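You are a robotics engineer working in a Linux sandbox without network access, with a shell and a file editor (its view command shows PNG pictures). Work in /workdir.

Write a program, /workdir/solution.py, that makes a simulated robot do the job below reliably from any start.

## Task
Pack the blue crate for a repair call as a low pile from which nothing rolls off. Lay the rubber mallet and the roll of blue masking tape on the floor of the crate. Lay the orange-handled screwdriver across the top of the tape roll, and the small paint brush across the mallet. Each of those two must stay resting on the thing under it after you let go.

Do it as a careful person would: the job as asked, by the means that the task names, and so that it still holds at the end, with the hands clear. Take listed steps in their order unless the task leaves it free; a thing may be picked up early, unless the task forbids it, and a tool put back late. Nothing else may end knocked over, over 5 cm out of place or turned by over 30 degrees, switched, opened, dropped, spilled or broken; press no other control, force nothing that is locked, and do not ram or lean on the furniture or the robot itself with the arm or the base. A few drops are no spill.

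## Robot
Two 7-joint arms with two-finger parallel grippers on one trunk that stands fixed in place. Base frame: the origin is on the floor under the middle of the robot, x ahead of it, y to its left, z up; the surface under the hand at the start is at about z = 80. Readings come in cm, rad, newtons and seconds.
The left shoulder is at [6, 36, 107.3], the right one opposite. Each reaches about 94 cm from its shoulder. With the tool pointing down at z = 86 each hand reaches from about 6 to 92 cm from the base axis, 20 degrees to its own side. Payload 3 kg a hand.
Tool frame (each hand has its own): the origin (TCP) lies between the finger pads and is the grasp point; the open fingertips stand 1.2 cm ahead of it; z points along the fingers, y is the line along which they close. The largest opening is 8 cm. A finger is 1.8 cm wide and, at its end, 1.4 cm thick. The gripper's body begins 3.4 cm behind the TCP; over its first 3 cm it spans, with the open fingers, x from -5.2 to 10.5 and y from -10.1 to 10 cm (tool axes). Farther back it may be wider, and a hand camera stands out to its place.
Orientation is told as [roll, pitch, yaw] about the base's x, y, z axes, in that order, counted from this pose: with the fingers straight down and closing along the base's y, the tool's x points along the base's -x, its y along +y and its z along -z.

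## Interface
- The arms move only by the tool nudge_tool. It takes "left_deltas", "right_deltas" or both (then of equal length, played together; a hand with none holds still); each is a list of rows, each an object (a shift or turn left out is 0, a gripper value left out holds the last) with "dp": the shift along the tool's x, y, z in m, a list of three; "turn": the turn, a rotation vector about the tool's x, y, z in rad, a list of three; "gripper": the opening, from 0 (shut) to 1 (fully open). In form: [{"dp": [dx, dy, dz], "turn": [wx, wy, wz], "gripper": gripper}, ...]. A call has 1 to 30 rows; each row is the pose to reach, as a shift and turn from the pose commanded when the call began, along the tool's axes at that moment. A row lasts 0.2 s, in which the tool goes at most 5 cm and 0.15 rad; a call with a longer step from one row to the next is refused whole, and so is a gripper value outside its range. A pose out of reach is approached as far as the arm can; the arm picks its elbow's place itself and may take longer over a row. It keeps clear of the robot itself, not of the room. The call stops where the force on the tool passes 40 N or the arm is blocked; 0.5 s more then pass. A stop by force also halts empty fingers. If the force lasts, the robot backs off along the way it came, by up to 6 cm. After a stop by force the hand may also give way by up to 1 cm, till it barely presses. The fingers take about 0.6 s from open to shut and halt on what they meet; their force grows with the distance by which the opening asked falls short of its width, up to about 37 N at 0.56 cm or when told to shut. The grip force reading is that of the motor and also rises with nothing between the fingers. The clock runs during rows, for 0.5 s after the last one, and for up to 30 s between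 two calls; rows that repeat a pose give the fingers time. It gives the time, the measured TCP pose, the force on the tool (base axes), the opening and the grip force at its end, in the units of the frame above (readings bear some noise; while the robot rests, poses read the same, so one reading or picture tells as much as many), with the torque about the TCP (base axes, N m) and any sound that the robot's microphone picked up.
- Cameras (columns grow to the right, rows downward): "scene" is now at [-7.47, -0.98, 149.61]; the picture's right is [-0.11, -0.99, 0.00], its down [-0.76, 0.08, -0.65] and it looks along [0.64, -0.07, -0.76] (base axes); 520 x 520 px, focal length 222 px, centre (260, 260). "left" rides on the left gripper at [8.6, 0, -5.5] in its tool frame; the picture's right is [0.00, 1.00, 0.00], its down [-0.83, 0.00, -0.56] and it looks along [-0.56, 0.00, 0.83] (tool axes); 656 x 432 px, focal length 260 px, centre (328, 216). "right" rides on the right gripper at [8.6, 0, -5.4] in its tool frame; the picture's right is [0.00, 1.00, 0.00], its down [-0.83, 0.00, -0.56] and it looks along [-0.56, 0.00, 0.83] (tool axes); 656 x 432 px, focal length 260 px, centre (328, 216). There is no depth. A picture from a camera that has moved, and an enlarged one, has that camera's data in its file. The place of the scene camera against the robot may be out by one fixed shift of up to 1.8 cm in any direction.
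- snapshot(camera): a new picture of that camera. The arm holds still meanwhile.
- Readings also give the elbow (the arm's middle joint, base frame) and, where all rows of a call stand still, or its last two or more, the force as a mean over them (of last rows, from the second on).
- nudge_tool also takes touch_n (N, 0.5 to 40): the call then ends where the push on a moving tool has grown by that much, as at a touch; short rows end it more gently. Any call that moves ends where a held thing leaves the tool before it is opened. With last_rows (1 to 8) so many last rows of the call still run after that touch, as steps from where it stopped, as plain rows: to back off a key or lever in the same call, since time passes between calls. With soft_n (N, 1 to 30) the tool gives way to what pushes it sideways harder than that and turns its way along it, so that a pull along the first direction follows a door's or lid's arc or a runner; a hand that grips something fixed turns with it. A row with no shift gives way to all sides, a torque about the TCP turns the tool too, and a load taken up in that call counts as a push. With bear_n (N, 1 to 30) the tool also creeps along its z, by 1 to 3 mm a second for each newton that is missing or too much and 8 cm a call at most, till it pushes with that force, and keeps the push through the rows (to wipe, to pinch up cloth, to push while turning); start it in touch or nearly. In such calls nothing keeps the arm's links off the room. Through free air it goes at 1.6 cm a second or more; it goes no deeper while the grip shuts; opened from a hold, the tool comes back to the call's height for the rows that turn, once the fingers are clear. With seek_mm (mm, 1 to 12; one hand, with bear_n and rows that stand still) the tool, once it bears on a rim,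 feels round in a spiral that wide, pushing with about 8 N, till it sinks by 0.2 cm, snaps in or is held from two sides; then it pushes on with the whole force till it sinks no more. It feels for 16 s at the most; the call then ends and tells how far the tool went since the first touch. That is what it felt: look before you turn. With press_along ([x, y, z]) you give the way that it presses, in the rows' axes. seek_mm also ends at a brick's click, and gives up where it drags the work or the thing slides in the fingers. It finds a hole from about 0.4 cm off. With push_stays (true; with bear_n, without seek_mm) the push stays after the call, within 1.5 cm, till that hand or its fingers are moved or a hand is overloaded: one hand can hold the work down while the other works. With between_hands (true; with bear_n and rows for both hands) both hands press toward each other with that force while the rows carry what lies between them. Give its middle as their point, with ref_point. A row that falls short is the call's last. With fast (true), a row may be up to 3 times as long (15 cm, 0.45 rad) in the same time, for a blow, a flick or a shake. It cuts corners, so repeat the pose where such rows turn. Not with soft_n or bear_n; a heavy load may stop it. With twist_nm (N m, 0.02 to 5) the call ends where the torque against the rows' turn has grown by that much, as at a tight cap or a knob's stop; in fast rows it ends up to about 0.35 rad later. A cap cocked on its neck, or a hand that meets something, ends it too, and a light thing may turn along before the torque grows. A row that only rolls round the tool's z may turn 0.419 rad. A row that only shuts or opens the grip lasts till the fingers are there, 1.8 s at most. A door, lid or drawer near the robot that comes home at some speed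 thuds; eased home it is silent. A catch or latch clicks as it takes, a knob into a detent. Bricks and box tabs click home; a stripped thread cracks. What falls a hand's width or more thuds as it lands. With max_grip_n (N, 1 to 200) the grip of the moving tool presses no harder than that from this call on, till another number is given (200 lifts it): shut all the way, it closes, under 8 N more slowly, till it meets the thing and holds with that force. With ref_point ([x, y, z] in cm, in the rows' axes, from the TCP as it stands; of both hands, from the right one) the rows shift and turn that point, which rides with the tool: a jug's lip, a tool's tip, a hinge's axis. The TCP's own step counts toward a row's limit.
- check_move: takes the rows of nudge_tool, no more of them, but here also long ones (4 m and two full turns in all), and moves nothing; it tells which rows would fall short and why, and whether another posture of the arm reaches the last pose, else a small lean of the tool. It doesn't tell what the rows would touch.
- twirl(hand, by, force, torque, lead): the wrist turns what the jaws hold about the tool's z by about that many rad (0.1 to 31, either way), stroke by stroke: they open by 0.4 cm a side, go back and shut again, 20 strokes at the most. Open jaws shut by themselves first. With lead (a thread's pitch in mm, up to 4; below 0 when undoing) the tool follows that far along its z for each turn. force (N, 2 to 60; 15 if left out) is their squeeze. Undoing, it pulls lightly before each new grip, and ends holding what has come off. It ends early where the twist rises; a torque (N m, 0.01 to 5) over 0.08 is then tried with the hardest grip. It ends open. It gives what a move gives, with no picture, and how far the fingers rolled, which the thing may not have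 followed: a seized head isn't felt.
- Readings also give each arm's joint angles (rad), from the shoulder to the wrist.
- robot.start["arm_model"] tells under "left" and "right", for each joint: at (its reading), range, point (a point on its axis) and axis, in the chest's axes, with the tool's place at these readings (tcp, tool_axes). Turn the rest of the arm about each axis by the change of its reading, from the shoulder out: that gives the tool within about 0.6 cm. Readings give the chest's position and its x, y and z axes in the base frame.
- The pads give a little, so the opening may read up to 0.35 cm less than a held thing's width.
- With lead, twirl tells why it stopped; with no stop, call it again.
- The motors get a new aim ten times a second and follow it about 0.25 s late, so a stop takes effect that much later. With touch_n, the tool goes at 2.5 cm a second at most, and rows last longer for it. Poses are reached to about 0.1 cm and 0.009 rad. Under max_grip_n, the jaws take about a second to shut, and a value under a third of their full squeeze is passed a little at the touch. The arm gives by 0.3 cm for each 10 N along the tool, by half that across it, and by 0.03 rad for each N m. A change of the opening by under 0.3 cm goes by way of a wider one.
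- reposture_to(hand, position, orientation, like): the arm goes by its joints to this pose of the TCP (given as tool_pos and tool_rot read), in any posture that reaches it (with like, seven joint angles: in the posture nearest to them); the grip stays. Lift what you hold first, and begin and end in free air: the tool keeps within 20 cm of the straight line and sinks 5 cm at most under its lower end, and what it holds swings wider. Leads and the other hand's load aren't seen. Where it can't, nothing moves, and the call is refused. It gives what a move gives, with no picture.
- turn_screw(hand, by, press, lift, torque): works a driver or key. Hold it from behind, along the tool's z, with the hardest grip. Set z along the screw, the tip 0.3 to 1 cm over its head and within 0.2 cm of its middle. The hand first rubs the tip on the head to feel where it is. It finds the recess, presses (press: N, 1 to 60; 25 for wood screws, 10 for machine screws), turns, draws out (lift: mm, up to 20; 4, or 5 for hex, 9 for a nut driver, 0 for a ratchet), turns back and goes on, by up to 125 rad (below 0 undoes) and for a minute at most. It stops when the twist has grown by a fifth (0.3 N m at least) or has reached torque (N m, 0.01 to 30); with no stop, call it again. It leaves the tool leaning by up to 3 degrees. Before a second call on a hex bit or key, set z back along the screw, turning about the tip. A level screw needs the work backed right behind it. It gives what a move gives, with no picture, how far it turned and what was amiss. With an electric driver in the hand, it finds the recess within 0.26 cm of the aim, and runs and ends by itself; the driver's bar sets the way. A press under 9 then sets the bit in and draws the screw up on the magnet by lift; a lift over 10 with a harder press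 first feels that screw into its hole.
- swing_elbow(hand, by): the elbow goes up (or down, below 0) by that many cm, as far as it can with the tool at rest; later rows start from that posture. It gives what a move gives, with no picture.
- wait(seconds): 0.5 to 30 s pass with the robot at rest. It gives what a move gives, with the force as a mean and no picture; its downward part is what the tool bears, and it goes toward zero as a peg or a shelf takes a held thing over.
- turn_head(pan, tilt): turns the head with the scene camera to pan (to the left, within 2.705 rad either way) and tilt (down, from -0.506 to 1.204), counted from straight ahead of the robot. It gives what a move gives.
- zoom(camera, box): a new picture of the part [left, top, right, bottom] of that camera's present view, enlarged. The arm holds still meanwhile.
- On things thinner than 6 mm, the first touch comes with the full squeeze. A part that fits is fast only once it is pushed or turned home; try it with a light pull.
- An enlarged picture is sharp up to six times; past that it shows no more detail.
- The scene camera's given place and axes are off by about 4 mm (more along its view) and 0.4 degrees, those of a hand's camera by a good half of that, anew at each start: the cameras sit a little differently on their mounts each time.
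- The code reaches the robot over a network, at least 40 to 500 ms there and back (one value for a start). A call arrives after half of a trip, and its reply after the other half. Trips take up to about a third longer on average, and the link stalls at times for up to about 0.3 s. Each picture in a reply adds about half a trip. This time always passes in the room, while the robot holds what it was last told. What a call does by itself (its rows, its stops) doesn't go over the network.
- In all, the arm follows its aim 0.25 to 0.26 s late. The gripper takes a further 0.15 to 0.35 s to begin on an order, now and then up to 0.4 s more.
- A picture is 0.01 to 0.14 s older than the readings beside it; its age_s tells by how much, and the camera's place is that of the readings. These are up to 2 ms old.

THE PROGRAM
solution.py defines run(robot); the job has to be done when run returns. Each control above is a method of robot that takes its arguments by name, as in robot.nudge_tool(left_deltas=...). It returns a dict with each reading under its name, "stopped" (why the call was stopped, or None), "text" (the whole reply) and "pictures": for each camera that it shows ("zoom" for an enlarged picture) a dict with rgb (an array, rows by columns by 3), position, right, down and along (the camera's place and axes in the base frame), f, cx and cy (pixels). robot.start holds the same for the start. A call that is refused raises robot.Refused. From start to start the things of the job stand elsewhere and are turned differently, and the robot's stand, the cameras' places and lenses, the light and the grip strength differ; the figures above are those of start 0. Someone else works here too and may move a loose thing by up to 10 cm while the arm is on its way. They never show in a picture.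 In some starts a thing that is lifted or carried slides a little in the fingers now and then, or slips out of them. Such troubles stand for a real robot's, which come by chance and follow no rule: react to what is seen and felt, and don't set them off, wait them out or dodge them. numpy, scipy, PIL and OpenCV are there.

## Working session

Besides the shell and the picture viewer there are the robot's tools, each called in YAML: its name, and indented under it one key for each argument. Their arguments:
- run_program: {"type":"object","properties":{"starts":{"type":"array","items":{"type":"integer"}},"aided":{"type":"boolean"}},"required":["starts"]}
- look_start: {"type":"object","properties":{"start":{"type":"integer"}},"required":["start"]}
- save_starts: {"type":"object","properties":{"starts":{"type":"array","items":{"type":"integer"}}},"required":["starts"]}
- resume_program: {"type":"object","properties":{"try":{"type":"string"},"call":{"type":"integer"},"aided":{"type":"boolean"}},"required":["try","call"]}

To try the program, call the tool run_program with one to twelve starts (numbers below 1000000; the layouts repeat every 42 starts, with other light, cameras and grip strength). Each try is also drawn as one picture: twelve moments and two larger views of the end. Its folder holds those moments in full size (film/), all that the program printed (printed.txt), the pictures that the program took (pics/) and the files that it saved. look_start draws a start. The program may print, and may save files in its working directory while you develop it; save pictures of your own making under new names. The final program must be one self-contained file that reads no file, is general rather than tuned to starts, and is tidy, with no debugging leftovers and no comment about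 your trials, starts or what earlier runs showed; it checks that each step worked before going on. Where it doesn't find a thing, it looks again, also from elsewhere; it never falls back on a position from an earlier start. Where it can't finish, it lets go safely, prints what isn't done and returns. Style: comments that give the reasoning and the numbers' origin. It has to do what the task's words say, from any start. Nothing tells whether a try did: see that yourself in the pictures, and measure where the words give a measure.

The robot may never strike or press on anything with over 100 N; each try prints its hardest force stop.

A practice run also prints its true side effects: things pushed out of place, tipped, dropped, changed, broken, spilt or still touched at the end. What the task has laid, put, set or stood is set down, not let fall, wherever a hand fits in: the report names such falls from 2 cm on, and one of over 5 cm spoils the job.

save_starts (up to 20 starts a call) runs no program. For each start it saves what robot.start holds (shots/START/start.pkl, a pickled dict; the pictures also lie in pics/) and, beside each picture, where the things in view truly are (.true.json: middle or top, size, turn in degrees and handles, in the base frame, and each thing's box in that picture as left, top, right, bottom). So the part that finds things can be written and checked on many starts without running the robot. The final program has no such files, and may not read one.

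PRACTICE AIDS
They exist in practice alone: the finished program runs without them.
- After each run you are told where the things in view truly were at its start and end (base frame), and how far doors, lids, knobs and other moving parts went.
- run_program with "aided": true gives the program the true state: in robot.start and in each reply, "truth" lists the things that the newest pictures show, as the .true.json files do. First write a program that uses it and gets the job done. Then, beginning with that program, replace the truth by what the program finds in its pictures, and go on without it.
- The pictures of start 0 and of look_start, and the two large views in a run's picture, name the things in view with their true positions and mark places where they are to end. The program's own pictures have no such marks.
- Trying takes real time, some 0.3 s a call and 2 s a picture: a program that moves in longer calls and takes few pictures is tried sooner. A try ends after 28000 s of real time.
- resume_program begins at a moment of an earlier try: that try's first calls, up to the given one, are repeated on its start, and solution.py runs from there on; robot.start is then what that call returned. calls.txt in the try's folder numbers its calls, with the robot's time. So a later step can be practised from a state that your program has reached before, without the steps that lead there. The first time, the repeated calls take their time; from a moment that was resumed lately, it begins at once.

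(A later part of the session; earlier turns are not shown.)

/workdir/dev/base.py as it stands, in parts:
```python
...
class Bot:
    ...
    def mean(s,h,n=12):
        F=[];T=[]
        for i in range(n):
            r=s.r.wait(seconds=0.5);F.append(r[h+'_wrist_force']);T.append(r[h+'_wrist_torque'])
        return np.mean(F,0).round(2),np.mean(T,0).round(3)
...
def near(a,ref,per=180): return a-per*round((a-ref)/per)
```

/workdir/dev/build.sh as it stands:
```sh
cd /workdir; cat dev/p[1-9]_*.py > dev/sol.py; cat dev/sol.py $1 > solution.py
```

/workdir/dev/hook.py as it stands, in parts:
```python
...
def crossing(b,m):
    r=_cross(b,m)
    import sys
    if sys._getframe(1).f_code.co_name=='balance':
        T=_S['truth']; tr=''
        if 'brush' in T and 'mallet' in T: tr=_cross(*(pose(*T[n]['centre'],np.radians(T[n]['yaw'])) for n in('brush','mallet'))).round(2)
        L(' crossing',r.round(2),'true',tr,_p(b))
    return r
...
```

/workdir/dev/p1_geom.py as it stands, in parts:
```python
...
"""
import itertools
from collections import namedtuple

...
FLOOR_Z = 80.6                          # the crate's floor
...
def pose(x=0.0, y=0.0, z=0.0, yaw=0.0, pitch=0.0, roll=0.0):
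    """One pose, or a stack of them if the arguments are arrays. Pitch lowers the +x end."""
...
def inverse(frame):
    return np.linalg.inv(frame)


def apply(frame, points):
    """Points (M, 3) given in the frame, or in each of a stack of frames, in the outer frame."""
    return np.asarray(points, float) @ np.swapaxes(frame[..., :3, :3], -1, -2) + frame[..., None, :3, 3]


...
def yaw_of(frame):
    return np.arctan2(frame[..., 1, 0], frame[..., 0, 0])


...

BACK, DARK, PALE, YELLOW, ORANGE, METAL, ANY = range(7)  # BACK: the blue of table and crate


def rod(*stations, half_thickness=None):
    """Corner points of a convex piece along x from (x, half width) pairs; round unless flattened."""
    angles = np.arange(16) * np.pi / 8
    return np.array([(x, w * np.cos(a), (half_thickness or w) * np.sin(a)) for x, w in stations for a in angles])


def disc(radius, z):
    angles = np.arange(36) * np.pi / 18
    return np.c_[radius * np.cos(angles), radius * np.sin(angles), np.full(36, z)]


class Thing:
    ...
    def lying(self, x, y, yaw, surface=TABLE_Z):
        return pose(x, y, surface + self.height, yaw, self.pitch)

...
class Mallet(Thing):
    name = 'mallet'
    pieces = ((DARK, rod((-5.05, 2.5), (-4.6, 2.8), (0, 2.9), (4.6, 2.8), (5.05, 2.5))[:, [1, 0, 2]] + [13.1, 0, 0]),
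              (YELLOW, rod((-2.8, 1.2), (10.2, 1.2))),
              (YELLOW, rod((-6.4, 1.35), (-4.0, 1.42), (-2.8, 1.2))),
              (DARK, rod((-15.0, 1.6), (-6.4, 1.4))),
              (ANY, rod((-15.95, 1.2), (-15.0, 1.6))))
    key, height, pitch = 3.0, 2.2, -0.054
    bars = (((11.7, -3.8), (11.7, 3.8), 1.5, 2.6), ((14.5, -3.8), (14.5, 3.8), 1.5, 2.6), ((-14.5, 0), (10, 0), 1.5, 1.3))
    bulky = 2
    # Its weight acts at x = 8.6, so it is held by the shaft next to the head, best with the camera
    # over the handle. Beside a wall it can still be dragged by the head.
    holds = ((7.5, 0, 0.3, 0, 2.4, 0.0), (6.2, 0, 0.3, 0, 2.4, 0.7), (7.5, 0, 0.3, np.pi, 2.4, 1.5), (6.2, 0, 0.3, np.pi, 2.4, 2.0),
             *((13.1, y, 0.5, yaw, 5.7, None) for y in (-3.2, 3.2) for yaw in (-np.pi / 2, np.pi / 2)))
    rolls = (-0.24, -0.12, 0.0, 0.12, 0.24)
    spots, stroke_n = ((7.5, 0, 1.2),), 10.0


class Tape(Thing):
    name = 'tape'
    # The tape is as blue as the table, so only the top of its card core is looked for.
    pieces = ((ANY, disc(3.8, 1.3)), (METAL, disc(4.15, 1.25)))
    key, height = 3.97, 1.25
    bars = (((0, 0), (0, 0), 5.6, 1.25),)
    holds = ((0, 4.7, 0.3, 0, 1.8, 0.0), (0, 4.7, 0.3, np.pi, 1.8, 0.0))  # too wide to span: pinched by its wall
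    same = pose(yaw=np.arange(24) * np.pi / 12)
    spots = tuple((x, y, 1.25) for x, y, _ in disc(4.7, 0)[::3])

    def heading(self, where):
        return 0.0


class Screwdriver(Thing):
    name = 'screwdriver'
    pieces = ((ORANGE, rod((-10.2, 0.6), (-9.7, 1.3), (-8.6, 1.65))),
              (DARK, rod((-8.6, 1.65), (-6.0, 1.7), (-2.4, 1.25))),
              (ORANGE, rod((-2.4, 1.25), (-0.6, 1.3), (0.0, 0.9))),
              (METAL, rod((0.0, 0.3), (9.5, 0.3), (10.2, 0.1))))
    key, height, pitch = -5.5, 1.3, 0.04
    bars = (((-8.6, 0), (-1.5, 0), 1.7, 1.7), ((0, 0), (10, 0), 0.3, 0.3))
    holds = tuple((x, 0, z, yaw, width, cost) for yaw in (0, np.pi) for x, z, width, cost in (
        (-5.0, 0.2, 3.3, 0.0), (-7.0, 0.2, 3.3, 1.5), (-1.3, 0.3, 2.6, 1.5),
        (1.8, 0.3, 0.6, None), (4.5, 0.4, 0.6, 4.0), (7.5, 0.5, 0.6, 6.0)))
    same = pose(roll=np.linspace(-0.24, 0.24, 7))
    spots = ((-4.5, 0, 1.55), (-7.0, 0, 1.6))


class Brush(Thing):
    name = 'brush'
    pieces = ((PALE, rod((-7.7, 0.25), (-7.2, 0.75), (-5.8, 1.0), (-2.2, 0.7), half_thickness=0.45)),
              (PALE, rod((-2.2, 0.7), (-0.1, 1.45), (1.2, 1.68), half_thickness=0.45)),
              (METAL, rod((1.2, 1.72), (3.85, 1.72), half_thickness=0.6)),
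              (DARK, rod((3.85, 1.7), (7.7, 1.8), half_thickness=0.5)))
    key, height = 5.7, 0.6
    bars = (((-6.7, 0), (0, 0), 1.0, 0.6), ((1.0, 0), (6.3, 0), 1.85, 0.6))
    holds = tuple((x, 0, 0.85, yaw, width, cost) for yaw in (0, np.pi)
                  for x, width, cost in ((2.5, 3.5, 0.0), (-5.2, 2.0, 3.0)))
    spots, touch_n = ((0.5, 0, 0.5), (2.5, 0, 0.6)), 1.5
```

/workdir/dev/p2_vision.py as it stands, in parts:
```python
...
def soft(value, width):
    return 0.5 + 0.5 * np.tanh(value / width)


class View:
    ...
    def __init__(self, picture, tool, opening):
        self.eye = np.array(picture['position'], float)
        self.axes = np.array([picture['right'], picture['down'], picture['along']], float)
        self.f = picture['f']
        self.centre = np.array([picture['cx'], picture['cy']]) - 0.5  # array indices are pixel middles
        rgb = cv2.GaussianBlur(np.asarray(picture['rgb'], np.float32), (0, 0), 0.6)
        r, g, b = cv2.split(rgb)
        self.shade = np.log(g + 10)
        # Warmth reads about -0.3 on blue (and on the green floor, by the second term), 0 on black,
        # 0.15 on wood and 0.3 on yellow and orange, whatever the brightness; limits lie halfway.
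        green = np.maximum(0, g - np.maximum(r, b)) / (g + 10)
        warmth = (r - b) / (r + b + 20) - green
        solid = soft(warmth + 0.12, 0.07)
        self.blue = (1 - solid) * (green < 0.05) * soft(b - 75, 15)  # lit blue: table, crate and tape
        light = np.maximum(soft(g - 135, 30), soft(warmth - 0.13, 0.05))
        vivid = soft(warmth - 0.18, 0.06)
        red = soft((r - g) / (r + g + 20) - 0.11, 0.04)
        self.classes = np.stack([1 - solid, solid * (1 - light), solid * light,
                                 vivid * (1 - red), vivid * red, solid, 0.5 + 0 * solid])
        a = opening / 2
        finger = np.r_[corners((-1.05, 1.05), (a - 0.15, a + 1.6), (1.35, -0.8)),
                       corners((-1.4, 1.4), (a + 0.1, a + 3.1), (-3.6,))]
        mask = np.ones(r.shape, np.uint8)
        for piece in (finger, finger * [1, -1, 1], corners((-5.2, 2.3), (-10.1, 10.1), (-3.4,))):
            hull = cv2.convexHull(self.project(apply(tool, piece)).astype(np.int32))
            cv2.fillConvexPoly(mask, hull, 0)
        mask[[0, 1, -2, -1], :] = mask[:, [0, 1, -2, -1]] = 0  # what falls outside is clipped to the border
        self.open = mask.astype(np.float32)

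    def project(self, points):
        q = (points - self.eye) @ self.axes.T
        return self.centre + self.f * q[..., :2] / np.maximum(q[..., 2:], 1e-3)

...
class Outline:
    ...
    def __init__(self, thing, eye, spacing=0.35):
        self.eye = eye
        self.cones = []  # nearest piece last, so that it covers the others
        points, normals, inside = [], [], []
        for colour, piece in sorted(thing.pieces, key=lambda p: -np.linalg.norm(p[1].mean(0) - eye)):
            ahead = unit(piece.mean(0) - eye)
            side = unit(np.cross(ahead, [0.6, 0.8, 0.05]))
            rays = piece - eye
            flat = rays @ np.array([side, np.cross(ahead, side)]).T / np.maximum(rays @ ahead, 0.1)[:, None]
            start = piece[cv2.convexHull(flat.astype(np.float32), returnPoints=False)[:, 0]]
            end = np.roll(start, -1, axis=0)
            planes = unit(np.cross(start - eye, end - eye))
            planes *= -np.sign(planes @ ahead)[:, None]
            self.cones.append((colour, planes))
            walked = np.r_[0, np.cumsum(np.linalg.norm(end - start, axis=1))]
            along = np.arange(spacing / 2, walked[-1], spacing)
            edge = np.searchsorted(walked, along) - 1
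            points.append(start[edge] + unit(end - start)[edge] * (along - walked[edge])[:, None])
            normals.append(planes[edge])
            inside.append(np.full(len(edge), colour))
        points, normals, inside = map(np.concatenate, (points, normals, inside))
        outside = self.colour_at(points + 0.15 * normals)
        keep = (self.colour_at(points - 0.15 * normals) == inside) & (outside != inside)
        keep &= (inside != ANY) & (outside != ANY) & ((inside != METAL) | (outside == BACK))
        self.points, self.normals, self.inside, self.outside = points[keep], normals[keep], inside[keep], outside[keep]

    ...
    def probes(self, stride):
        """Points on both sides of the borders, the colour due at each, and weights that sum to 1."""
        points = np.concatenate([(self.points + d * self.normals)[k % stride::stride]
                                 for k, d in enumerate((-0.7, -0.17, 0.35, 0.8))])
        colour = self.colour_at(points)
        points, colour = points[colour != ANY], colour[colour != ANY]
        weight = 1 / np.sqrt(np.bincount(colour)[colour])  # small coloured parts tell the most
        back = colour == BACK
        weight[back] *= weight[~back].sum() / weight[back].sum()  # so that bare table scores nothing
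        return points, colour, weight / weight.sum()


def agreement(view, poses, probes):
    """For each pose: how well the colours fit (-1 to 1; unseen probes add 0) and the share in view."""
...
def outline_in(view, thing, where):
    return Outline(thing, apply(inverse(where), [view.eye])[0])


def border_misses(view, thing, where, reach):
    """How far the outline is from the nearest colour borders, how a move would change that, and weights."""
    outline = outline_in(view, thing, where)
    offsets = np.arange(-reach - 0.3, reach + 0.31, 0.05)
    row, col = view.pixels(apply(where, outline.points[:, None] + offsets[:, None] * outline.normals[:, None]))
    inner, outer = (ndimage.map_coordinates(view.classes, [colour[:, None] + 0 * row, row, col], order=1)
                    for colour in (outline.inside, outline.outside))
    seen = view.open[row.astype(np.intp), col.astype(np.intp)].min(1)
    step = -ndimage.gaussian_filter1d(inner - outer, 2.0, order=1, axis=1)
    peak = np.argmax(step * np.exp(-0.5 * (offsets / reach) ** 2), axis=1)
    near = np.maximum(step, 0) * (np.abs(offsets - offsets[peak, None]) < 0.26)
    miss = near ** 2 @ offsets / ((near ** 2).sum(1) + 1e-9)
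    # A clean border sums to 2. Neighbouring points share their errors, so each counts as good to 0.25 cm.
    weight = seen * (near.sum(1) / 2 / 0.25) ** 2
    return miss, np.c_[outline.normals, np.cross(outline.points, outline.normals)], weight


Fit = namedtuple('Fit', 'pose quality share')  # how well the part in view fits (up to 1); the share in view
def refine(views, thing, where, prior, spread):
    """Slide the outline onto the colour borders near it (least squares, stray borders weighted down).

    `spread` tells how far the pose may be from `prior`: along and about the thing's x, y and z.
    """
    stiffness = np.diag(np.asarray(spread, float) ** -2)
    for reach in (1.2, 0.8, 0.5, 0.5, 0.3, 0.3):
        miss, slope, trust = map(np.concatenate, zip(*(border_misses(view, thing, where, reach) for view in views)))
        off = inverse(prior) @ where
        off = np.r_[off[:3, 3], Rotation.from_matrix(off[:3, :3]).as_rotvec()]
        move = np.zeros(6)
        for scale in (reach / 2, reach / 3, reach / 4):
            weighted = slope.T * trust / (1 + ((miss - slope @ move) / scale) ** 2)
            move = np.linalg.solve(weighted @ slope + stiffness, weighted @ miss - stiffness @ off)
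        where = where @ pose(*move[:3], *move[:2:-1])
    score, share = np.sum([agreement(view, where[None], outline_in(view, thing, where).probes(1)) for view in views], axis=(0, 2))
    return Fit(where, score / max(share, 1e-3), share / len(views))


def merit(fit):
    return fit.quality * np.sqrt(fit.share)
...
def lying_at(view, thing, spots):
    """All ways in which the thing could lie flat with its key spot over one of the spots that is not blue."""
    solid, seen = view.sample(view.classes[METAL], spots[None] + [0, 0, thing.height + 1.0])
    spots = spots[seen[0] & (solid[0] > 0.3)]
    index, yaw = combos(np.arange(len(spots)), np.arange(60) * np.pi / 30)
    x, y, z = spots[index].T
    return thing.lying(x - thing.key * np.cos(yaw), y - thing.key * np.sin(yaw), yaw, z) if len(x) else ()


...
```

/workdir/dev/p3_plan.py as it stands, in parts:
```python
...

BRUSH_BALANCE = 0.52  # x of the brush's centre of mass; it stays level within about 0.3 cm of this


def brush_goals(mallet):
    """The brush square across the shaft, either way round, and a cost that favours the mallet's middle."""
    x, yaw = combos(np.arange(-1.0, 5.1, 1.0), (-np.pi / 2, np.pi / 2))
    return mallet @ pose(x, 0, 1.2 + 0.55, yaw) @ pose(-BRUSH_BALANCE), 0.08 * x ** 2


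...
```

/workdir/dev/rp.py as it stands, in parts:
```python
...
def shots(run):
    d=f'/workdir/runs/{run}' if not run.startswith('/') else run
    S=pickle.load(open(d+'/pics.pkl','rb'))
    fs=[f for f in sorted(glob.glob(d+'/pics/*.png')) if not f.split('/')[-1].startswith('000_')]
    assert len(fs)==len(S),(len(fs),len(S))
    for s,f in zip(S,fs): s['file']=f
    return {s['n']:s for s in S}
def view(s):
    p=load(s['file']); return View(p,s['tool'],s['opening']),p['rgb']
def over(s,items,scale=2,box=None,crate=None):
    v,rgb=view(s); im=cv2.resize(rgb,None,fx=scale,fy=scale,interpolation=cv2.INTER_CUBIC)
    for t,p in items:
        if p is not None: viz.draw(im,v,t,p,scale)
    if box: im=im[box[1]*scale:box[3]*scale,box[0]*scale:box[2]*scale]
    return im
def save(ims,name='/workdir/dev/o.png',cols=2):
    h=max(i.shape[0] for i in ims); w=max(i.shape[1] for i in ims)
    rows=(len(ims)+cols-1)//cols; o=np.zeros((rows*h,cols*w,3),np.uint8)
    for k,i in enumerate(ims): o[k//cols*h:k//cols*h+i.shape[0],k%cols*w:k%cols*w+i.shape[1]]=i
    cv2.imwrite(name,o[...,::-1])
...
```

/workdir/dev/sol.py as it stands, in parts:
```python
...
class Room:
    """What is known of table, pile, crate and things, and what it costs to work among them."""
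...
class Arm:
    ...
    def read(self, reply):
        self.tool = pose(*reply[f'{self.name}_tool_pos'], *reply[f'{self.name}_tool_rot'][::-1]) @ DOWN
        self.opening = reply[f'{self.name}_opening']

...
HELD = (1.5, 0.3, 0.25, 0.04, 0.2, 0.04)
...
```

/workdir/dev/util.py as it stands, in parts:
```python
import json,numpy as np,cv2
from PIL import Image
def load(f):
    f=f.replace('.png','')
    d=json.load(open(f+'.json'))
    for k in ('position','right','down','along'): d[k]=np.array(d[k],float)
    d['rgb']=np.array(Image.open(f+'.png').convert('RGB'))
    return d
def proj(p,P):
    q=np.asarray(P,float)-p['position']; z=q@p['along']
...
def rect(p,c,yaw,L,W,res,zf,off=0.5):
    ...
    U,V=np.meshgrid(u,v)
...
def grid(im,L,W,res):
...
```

View /workdir/dev/o.png

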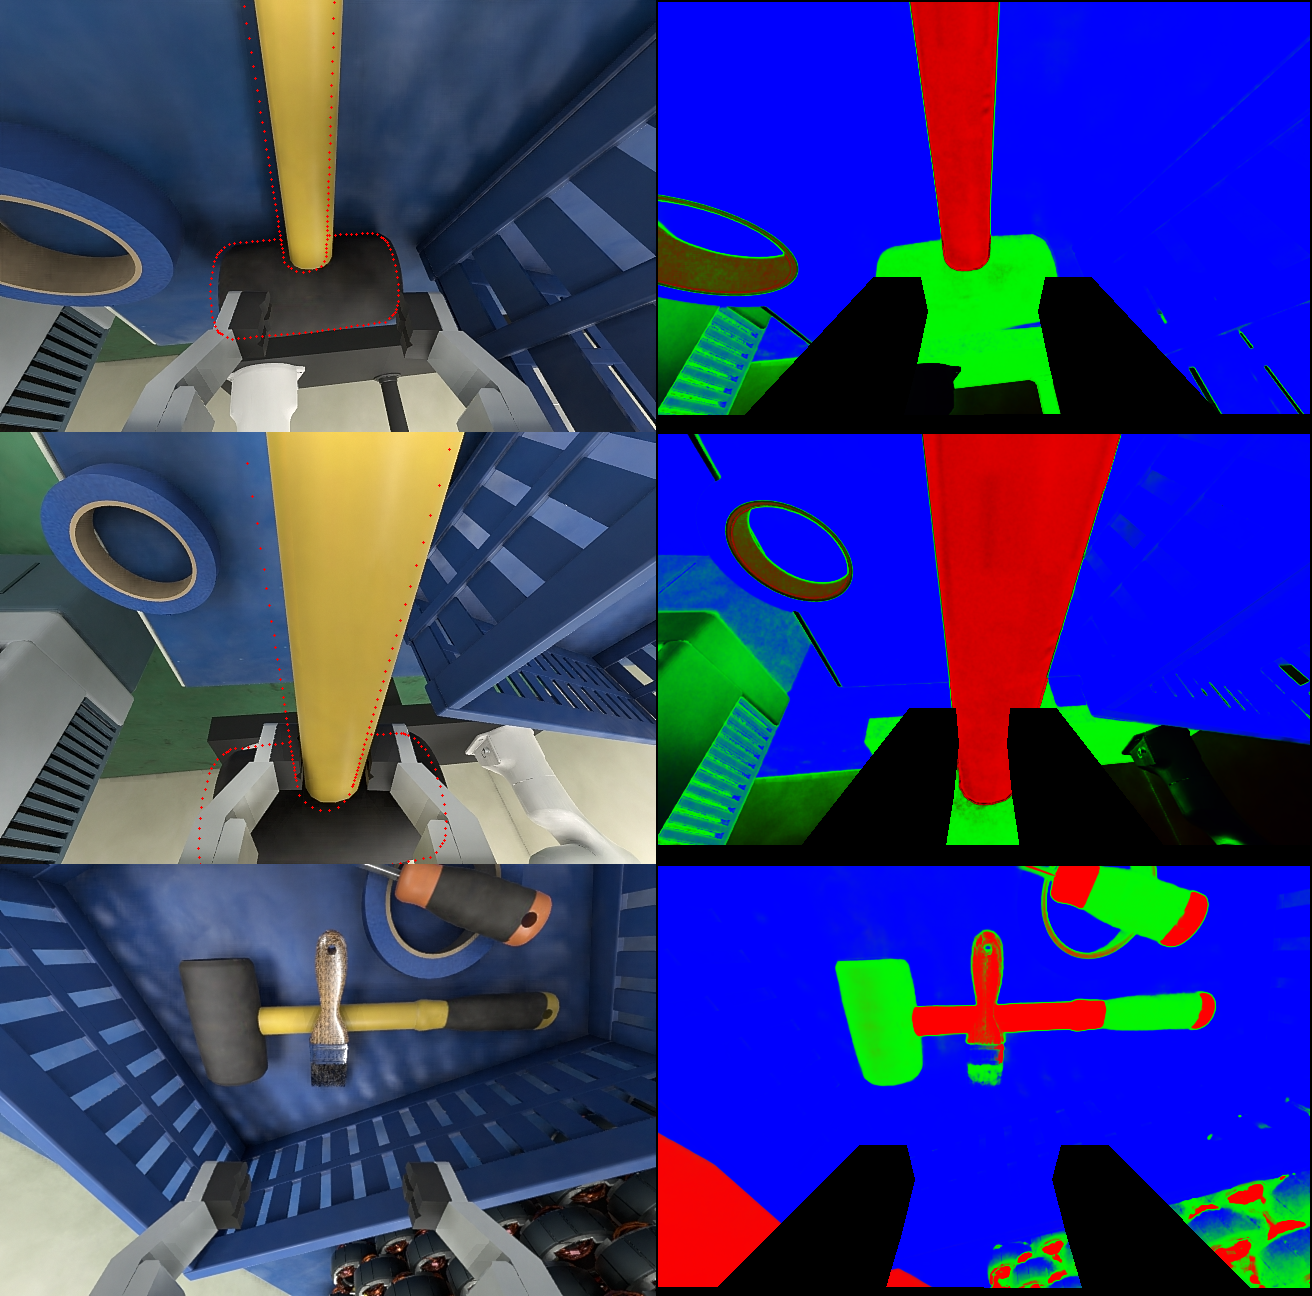

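```bash
cd /workdir/dev && python3 - <<'EOF'
from rp import *
from util import rect,grid
S=shots('012_start11'); R=Room()
ims=[]
for n,z in ((130,81.1),(133,81.1)):
    s=S[n]; t=s['truth']['brush']; print(t)
    ims.append(grid(rect(load(s['file']),t['centre'],t['yaw'],9,3,0.015,z),9,3,0.015))
for n in (139,150):
    s=S[n]; t=s['truth']['brush']; print(t)
    sl=(t['centre'][2]-0.07-t['handles'][0][2])/4.6
    ims.append(grid(rect(load(s['file']),t['centre'],t['yaw'],9,3,0.015,lambda U:t['centre'][2]+0.5+sl*U),9,3,0.015))
save(ims,cols=1)
EOF
```

```text
{'name': 'paint brush', 'centre': [61.7, -46.4, 80.6], 'size': [15.4, 3.6, 1.2], 'yaw': 170.0, 'tilt': 0, 'foot_top_z': [80.0, 81.2], 'handles': [[66.2, -47.2, 80.5]]}
{'name': 'paint brush', 'centre': [61.7, -46.4, 80.6], 'size': [15.4, 3.6, 1.2], 'yaw': 170.0, 'tilt': 0, 'foot_top_z': [80.0, 81.2], 'handles': [[66.2, -47.2, 80.5]]}
{'name': 'paint brush', 'centre': [61.8, -46.2, 98.5], 'size': [15.4, 3.6, 1.2], 'yaw': 169.0, 'tilt': 1, 'foot_top_z': [97.9, 99.2], 'handles': [[66.2, -47.0, 98.5]]}
{'name': 'paint brush', 'centre': [72.3, -9.7, 84.3], 'size': [15.4, 3.6, 1.2], 'yaw': -40.0, 'tilt': 4, 'foot_top_z': [83.3, 85.4], 'handles': [[68.8, -6.7, 84.0]]}
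```

View /workdir/dev/o.png

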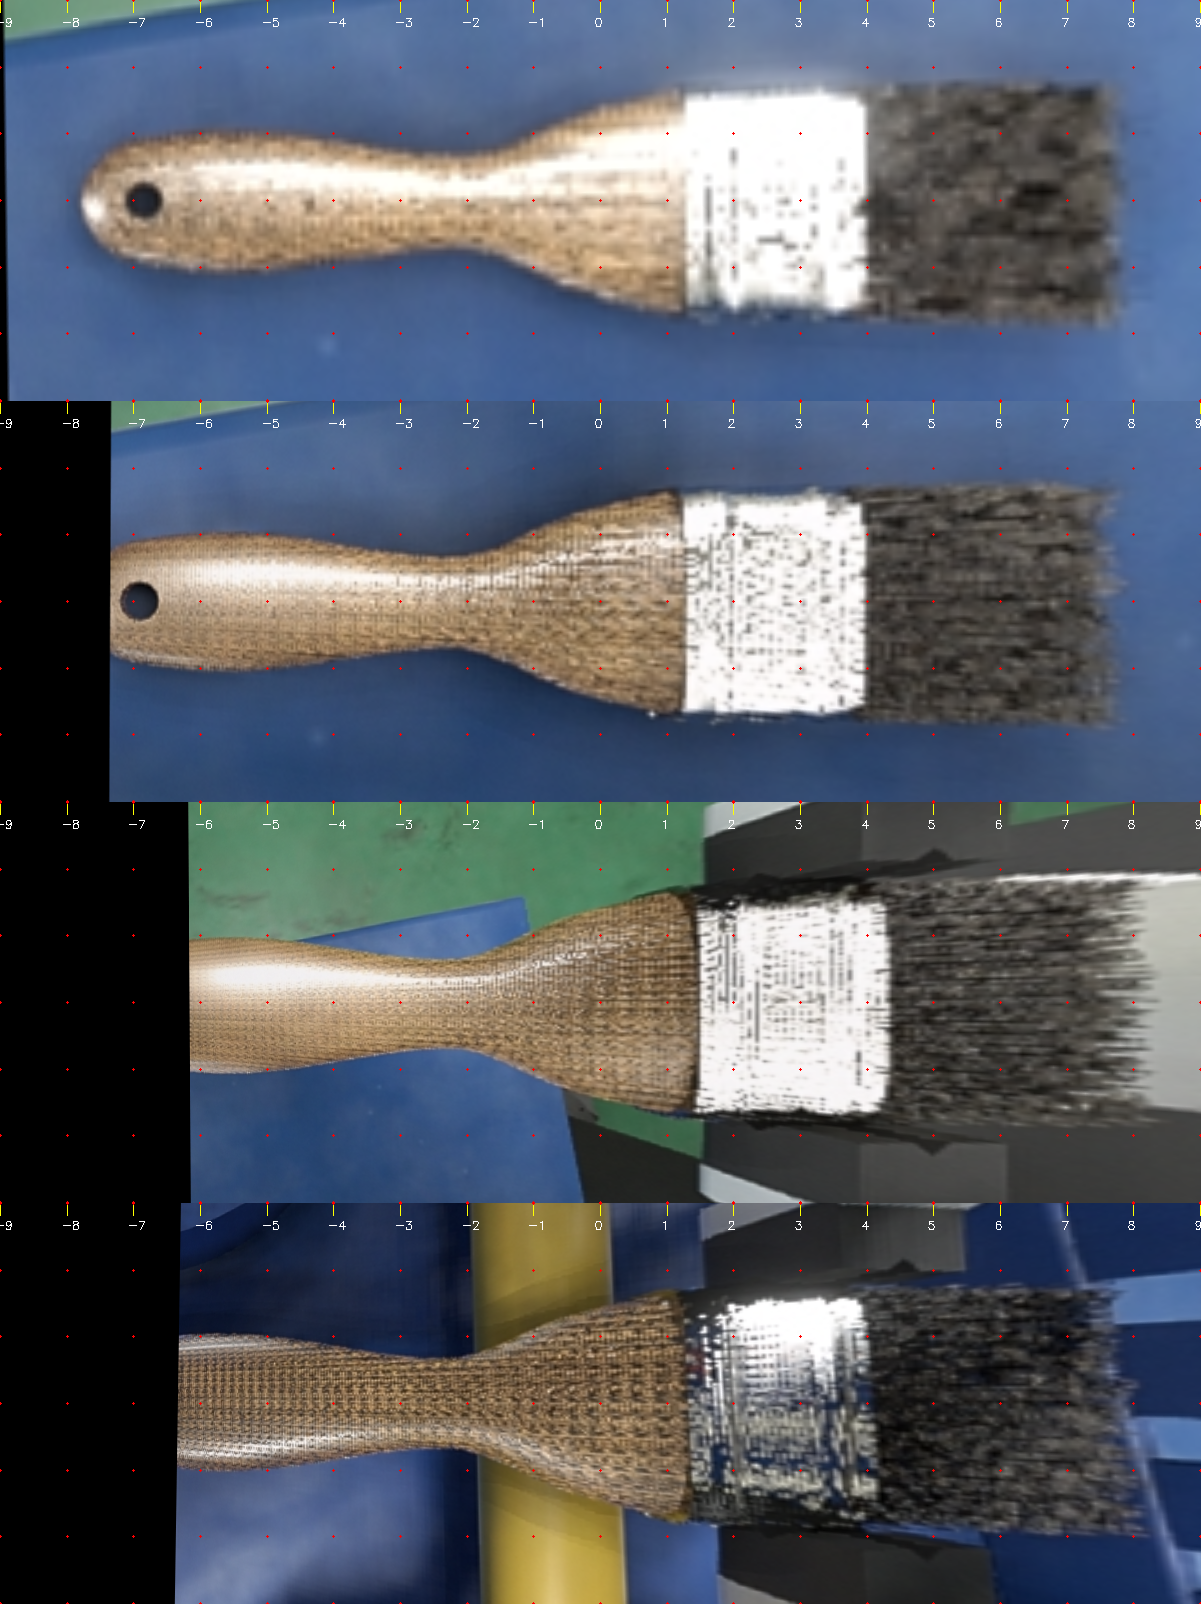

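```bash
cd /workdir/dev && cp -r /workdir/dev /workdir/dev_v1 2>/dev/null; python3 - <<'EOF'
import re
p=open('p1_geom.py').read()
p=p.replace("import itertools\n","import copy\nimport itertools\n")
p=p.replace("""BACK, DARK, PALE, YELLOW, ORANGE, METAL, ANY = range(7)  # BACK: the blue of table and crate
""","""# BACK is the blue of table and crate, SOLID any other colour, SHINY whatever bare metal may mirror.
BACK, DARK, PALE, YELLOW, ORANGE, SOLID, SHINY, ANY = range(8)
""")
p=p.replace("""              (YELLOW, rod((-2.8, 1.2), (10.2, 1.2))),
              (YELLOW, rod((-6.4, 1.35), (-4.0, 1.42), (-2.8, 1.2))),
              (DARK, rod((-15.0, 1.6), (-6.4, 1.4))),
              (ANY, rod((-15.95, 1.2), (-15.0, 1.6))))
    key, height, pitch = 3.0, 2.2, -0.054
""","""              *((colour, rod(*stations) * [1, 1, 0.8]) for colour, *stations in (  # the handle is oval
                  (YELLOW, (-2.8, 1.2), (10.25, 1.2)),
                  (YELLOW, (-6.4, 1.35), (-4.0, 1.42), (-2.8, 1.2)),
                  (DARK, (-15.0, 1.6), (-6.4, 1.4)),
                  (ANY, (-15.95, 1.2), (-15.0, 1.6)))))
    key, height, pitch = 3.0, 2.1, -0.06
""")
p=p.replace("(METAL, disc(4.15, 1.25))","(SOLID, disc(4.15, 1.25))").replace("(METAL, rod((0.0, 0.3)","(SOLID, rod((0.0, 0.3)")
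p=p.replace("""(-0.1, 1.45), (1.2, 1.68), half_thickness=0.45)),
              (METAL, rod((1.2, 1.72), (3.85, 1.72), half_thickness=0.6)),
              (DARK, rod((3.85, 1.7), (7.7, 1.8), half_thickness=0.5)))""","""(-0.1, 1.42), (1.25, 1.68), half_thickness=0.45)),
              (SHINY, rod((1.25, 1.72), (3.9, 1.72), half_thickness=0.55)),
              (DARK, rod((3.9, 1.7), (7.6, 1.8), half_thickness=0.5)))""")
open('p1_geom.py','w').write(p)
p=open('p2_vision.py').read()
p=p.replace("""vivid * (1 - red), vivid * red, solid, 0.5 + 0 * solid])""","""vivid * (1 - red), vivid * red, solid, soft(0.09 - warmth, 0.06), 0.5 + 0 * solid])""")
p=p.replace("""        keep &= (inside != ANY) & (outside != ANY) & ((inside != METAL) | (outside == BACK))
""","""        keep &= (inside != ANY) & (outside != ANY) & (inside != SHINY) & ((inside != SOLID) | (outside == BACK))
""")
p=p.replace("back = colour == BACK\n","back = (colour == BACK) | (colour == SHINY)\n")
p=p.replace("view.classes[METAL]","view.classes[SOLID]")
p=p.replace('''def border_misses(''','''def fit_of(views, thing, where):
    score, share = np.sum([agreement(view, where[None], outline_in(view, thing, where).probes(1)) for view in views], axis=(0, 2))
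    return Fit(where, score / max(share, 1e-3), share / len(views))


def without(view, things):
    """The view with those of the things masked out that it does show where they are thought to be."""
    cover = np.zeros(view.open.shape, np.uint8)
    for thing in things:
        if fit_of([view], thing, thing.pose).quality > 0.25:
            for _, piece in thing.pieces:
                points = apply(thing.pose, piece)
                hull = cv2.convexHull(view.project(points).astype(np.int32))
                margin = 0.6 * view.f / np.linalg.norm(points.mean(0) - view.eye)  # for the pose's error
                cv2.polylines(cv2.fillConvexPoly(cover, hull, 1), [hull], True, 1, int(2 * margin) + 1)
    masked = copy.copy(view)
    masked.open = view.open * (1 - cv2.dilate(cover * (view.classes[SOLID] > 0.4), np.ones((3, 3))))
    return masked


def border_misses(''')
p=p.replace("""    score, share = np.sum([agreement(view, where[None], outline_in(view, thing, where).probes(1)) for view in views], axis=(0, 2))
    return Fit(where, score / max(share, 1e-3), share / len(views))


def merit""","""    return fit_of(views, thing, where)


def merit""")
open('p2_vision.py','w').write(p)
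p=open('p3_plan.py').read()
p=p.replace("pose(x, 0, 1.2 + 0.55, yaw)","pose(x, 0, BRUSH_RISE, yaw)").replace("""within about 0.3 cm of this
""","""within about 0.3 cm of this
BRUSH_RISE = 1.38     # from the shaft's axis to that of the brush on it
""")
open('p3_plan.py','w').write(p)
EOF
bash build.sh dev/hook.py; python3 - <<'EOF'
from rp import *
S=shots('012_start11'); R=Room(); b,m=R.brush,R.mallet
def TP(t): return pose(*t['centre'],np.radians(t['yaw']))
for n in (150,154,158,194,198):
    s=S[n]; v,_=view(s); T=s['truth']
    b.pose=s['tool']@inverse(s['held']); m.pose=m.lying(*s['est']['mallet'][:2,3],yaw_of(s['est']['mallet']),FLOOR_Z)
    f=refine([without(v,[b])],m,m.pose,m.pose,(0.5,0.5,0.05,0.01,0.01,0.03)); m.pose=f.pose
    g=b.pose.copy(); cb,cm=crossing(g,m.pose); g[2,3]=apply(m.pose,[(cm,0,BRUSH_RISE)])[0,2]
    fb=refine([v],b,g,g,(0.5,0.3,0.03,0.03,0.1,0.04))
    print(n,crossing(fb.pose,m.pose).round(2),crossing(TP(T['brush']),TP(T['mallet'])).round(2),'q',round(f.quality,2),round(fb.quality,2),'pitch',np.degrees(-np.arcsin(fb.pose[2,0])).round(1),T['brush']['tilt'],fb.pose[2,3].round(2),(m.pose[:2,3]-T['mallet']['centre'][:2]).round(2))
# held mallet
for n in (53,55,57,60):
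    s=S[n]; v,_=view(s); T=s['truth']['mallet']
    for dx in (0,1.5,-1.5):
        last=s['tool']@inverse(S[53]['held'])@pose(dx)
        f=refine([v],m,last,last,HELD); d=apply(inverse(TP(T)),[f.pose[:3,3]])[0]
        print(n,dx,d.round(2),round(f.quality,2),round(f.share,2),np.degrees(-np.arcsin(f.pose[2,0])).round(1),T['tilt'])
EOF
```

```text
150 [0.41 3.97] [0.37 4.23] q 0.81 0.74 pitch -3.0 4 84.3 [ 0.01 -0.39]
154 [0.26 4.  ] [0.23 4.24] q 0.81 0.76 pitch -3.3 4 84.3 [ 0.01 -0.4 ]
158 [0.08 3.98] [0.09 4.25] q 0.82 0.74 pitch -3.1 4 84.3 [ 0.   -0.41]
194 [0.35 4.02] [0.31 4.3 ] q 0.74 0.66 pitch -2.9 6 84.3 [-0.01 -0.49]
198 [0.21 4.07] [0.1  4.39] q 0.75 0.67 pitch -2.9 6 84.3 [-0.04 -0.47]
53 0 [ 0.24  0.24 -0.76] 0.56 0.23 -3.6 0
53 1.5 [ 1.52  0.25 -0.71] 0.71 0.23 -2.0 0
53 -1.5 [-0.91  0.21 -0.85] 0.45 0.24 -5.3 0
55 0 [ 0.28  0.23 -0.73] 0.44 0.23 -6.4 3
55 1.5 [ 1.55  0.22 -0.61] 0.6 0.23 -4.8 3
55 -1.5 [-0.9   0.23 -0.86] 0.26 0.24 -8.1 3
57 0 [ 0.31  0.21 -0.69] 0.66 0.24 -5.5 2
57 1.5 [ 1.57  0.21 -0.58] 0.72 0.24 -3.8 2
57 -1.5 [-0.73  0.21 -0.81] 0.59 0.24 -7.0 2
60 0 [ 0.36  0.19 -0.7 ] 0.8 0.23 -5.4 2
60 1.5 [ 1.58  0.2  -0.6 ] 0.78 0.24 -3.8 2
60 -1.5 [-0.7   0.18 -0.81] 0.81 0.24 -6.9 2
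```

```bash
cd /workdir/dev && python3 - <<'EOF'
p=open('p2_vision.py').read()
p=p.replace("""    seen = view.open[row.astype(np.intp), col.astype(np.intp)].min(1)
    step = -ndimage.gaussian_filter1d(inner - outer, 2.0, order=1, axis=1)
""","""    seen = ndimage.minimum_filter1d(view.open[row.astype(np.intp), col.astype(np.intp)], 9, axis=1)
    step = -seen * ndimage.gaussian_filter1d(inner - outer, 2.0, order=1, axis=1)
""").replace("weight = seen * (near.sum(1)","weight = seen[:, len(offsets) // 2] * (near.sum(1)")
open('p2_vision.py','w').write(p)
EOF
bash build.sh dev/hook.py; cat > t4.py <<'EOF'
from rp import *
S=shots('012_start11'); R=Room(); b,m=R.brush,R.mallet
def TP(t): return pose(*t['centre'],np.radians(t['yaw']))
for n in (150,154,158,194,198):
    s=S[n]; v,_=view(s); T=s['truth']
    b.pose=s['tool']@inverse(s['held']); m.pose=m.lying(*s['est']['mallet'][:2,3],yaw_of(s['est']['mallet']),FLOOR_Z)
    f=refine([without(v,[b])],m,m.pose,m.pose,(0.5,0.5,0.05,0.01,0.01,0.03)); m.pose=f.pose
    g=b.pose.copy(); cb,cm=crossing(g,m.pose); g[2,3]=apply(m.pose,[(cm,0,BRUSH_RISE)])[0,2]
    fb=refine([v],b,g,g,(0.5,0.3,0.03,0.03,0.1,0.04))
    print(n,crossing(fb.pose,m.pose).round(2),crossing(TP(T['brush']),TP(T['mallet'])).round(2),'q',round(f.quality,2),round(fb.quality,2),'pitch',np.degrees(-np.arcsin(fb.pose[2,0])).round(1),T['brush']['tilt'],fb.pose[2,3].round(2),(m.pose[:2,3]-T['mallet']['centre'][:2]).round(2))
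ims=[]
for n in (53,55,57,60):
    s=S[n]; v,_=view(s); T=s['truth']['mallet']
    for dx in (0,1.5,-1.5):
        last=s['tool']@inverse(S[53]['held'])@pose(dx)
        f=refine([v],m,last,last,HELD); d=apply(inverse(TP(T)),[f.pose[:3,3]])[0]
        print(n,dx,d.round(2),round(f.quality,2),round(f.share,2),np.degrees(-np.arcsin(f.pose[2,0])).round(1),T['tilt'])
        if n==60: ims.append(over(s,[(m,f.pose)],3,(228,260,428,432)))
save(ims,cols=3)
EOF
python3 t4.py
```

```text
150 [0.41 3.95] [0.37 4.23] q 0.81 0.74 pitch -3.1 4 84.29 [ 0.01 -0.4 ]
154 [0.26 3.97] [0.23 4.24] q 0.82 0.75 pitch -3.3 4 84.29 [ 0.   -0.42]
158 [0.08 3.96] [0.09 4.25] q 0.82 0.73 pitch -3.1 4 84.29 [-0.   -0.42]
194 [0.38 4.01] [0.31 4.3 ] q 0.74 0.65 pitch -2.9 6 84.3 [-0.   -0.48]
198 [0.24 4.05] [0.1  4.39] q 0.75 0.66 pitch -3.0 6 84.3 [-0.03 -0.46]
53 0 [ 0.24  0.24 -0.77] 0.56 0.23 -3.6 0
53 1.5 [ 1.51  0.25 -0.72] 0.71 0.24 -2.0 0
53 -1.5 [-2.17  0.21 -0.84] 0.6 0.33 -1.3 0
55 0 [ 0.27  0.23 -0.73] 0.44 0.23 -6.4 3
55 1.5 [ 1.55  0.22 -0.62] 0.6 0.23 -4.8 3
55 -1.5 [-0.88  0.23 -0.86] 0.25 0.24 -8.0 3
57 0 [ 0.29  0.21 -0.69] 0.66 0.24 -5.5 2
57 1.5 [ 1.55  0.21 -0.59] 0.72 0.24 -3.9 2
57 -1.5 [-0.78  0.2  -0.81] 0.59 0.24 -7.0 2
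60 0 [ 0.35  0.19 -0.7 ] 0.8 0.23 -5.4 2
60 1.5 [ 1.57  0.2  -0.6 ] 0.78 0.24 -3.8 2
60 -1.5 [-0.68  0.18 -0.81] 0.8 0.24 -6.9 2
```

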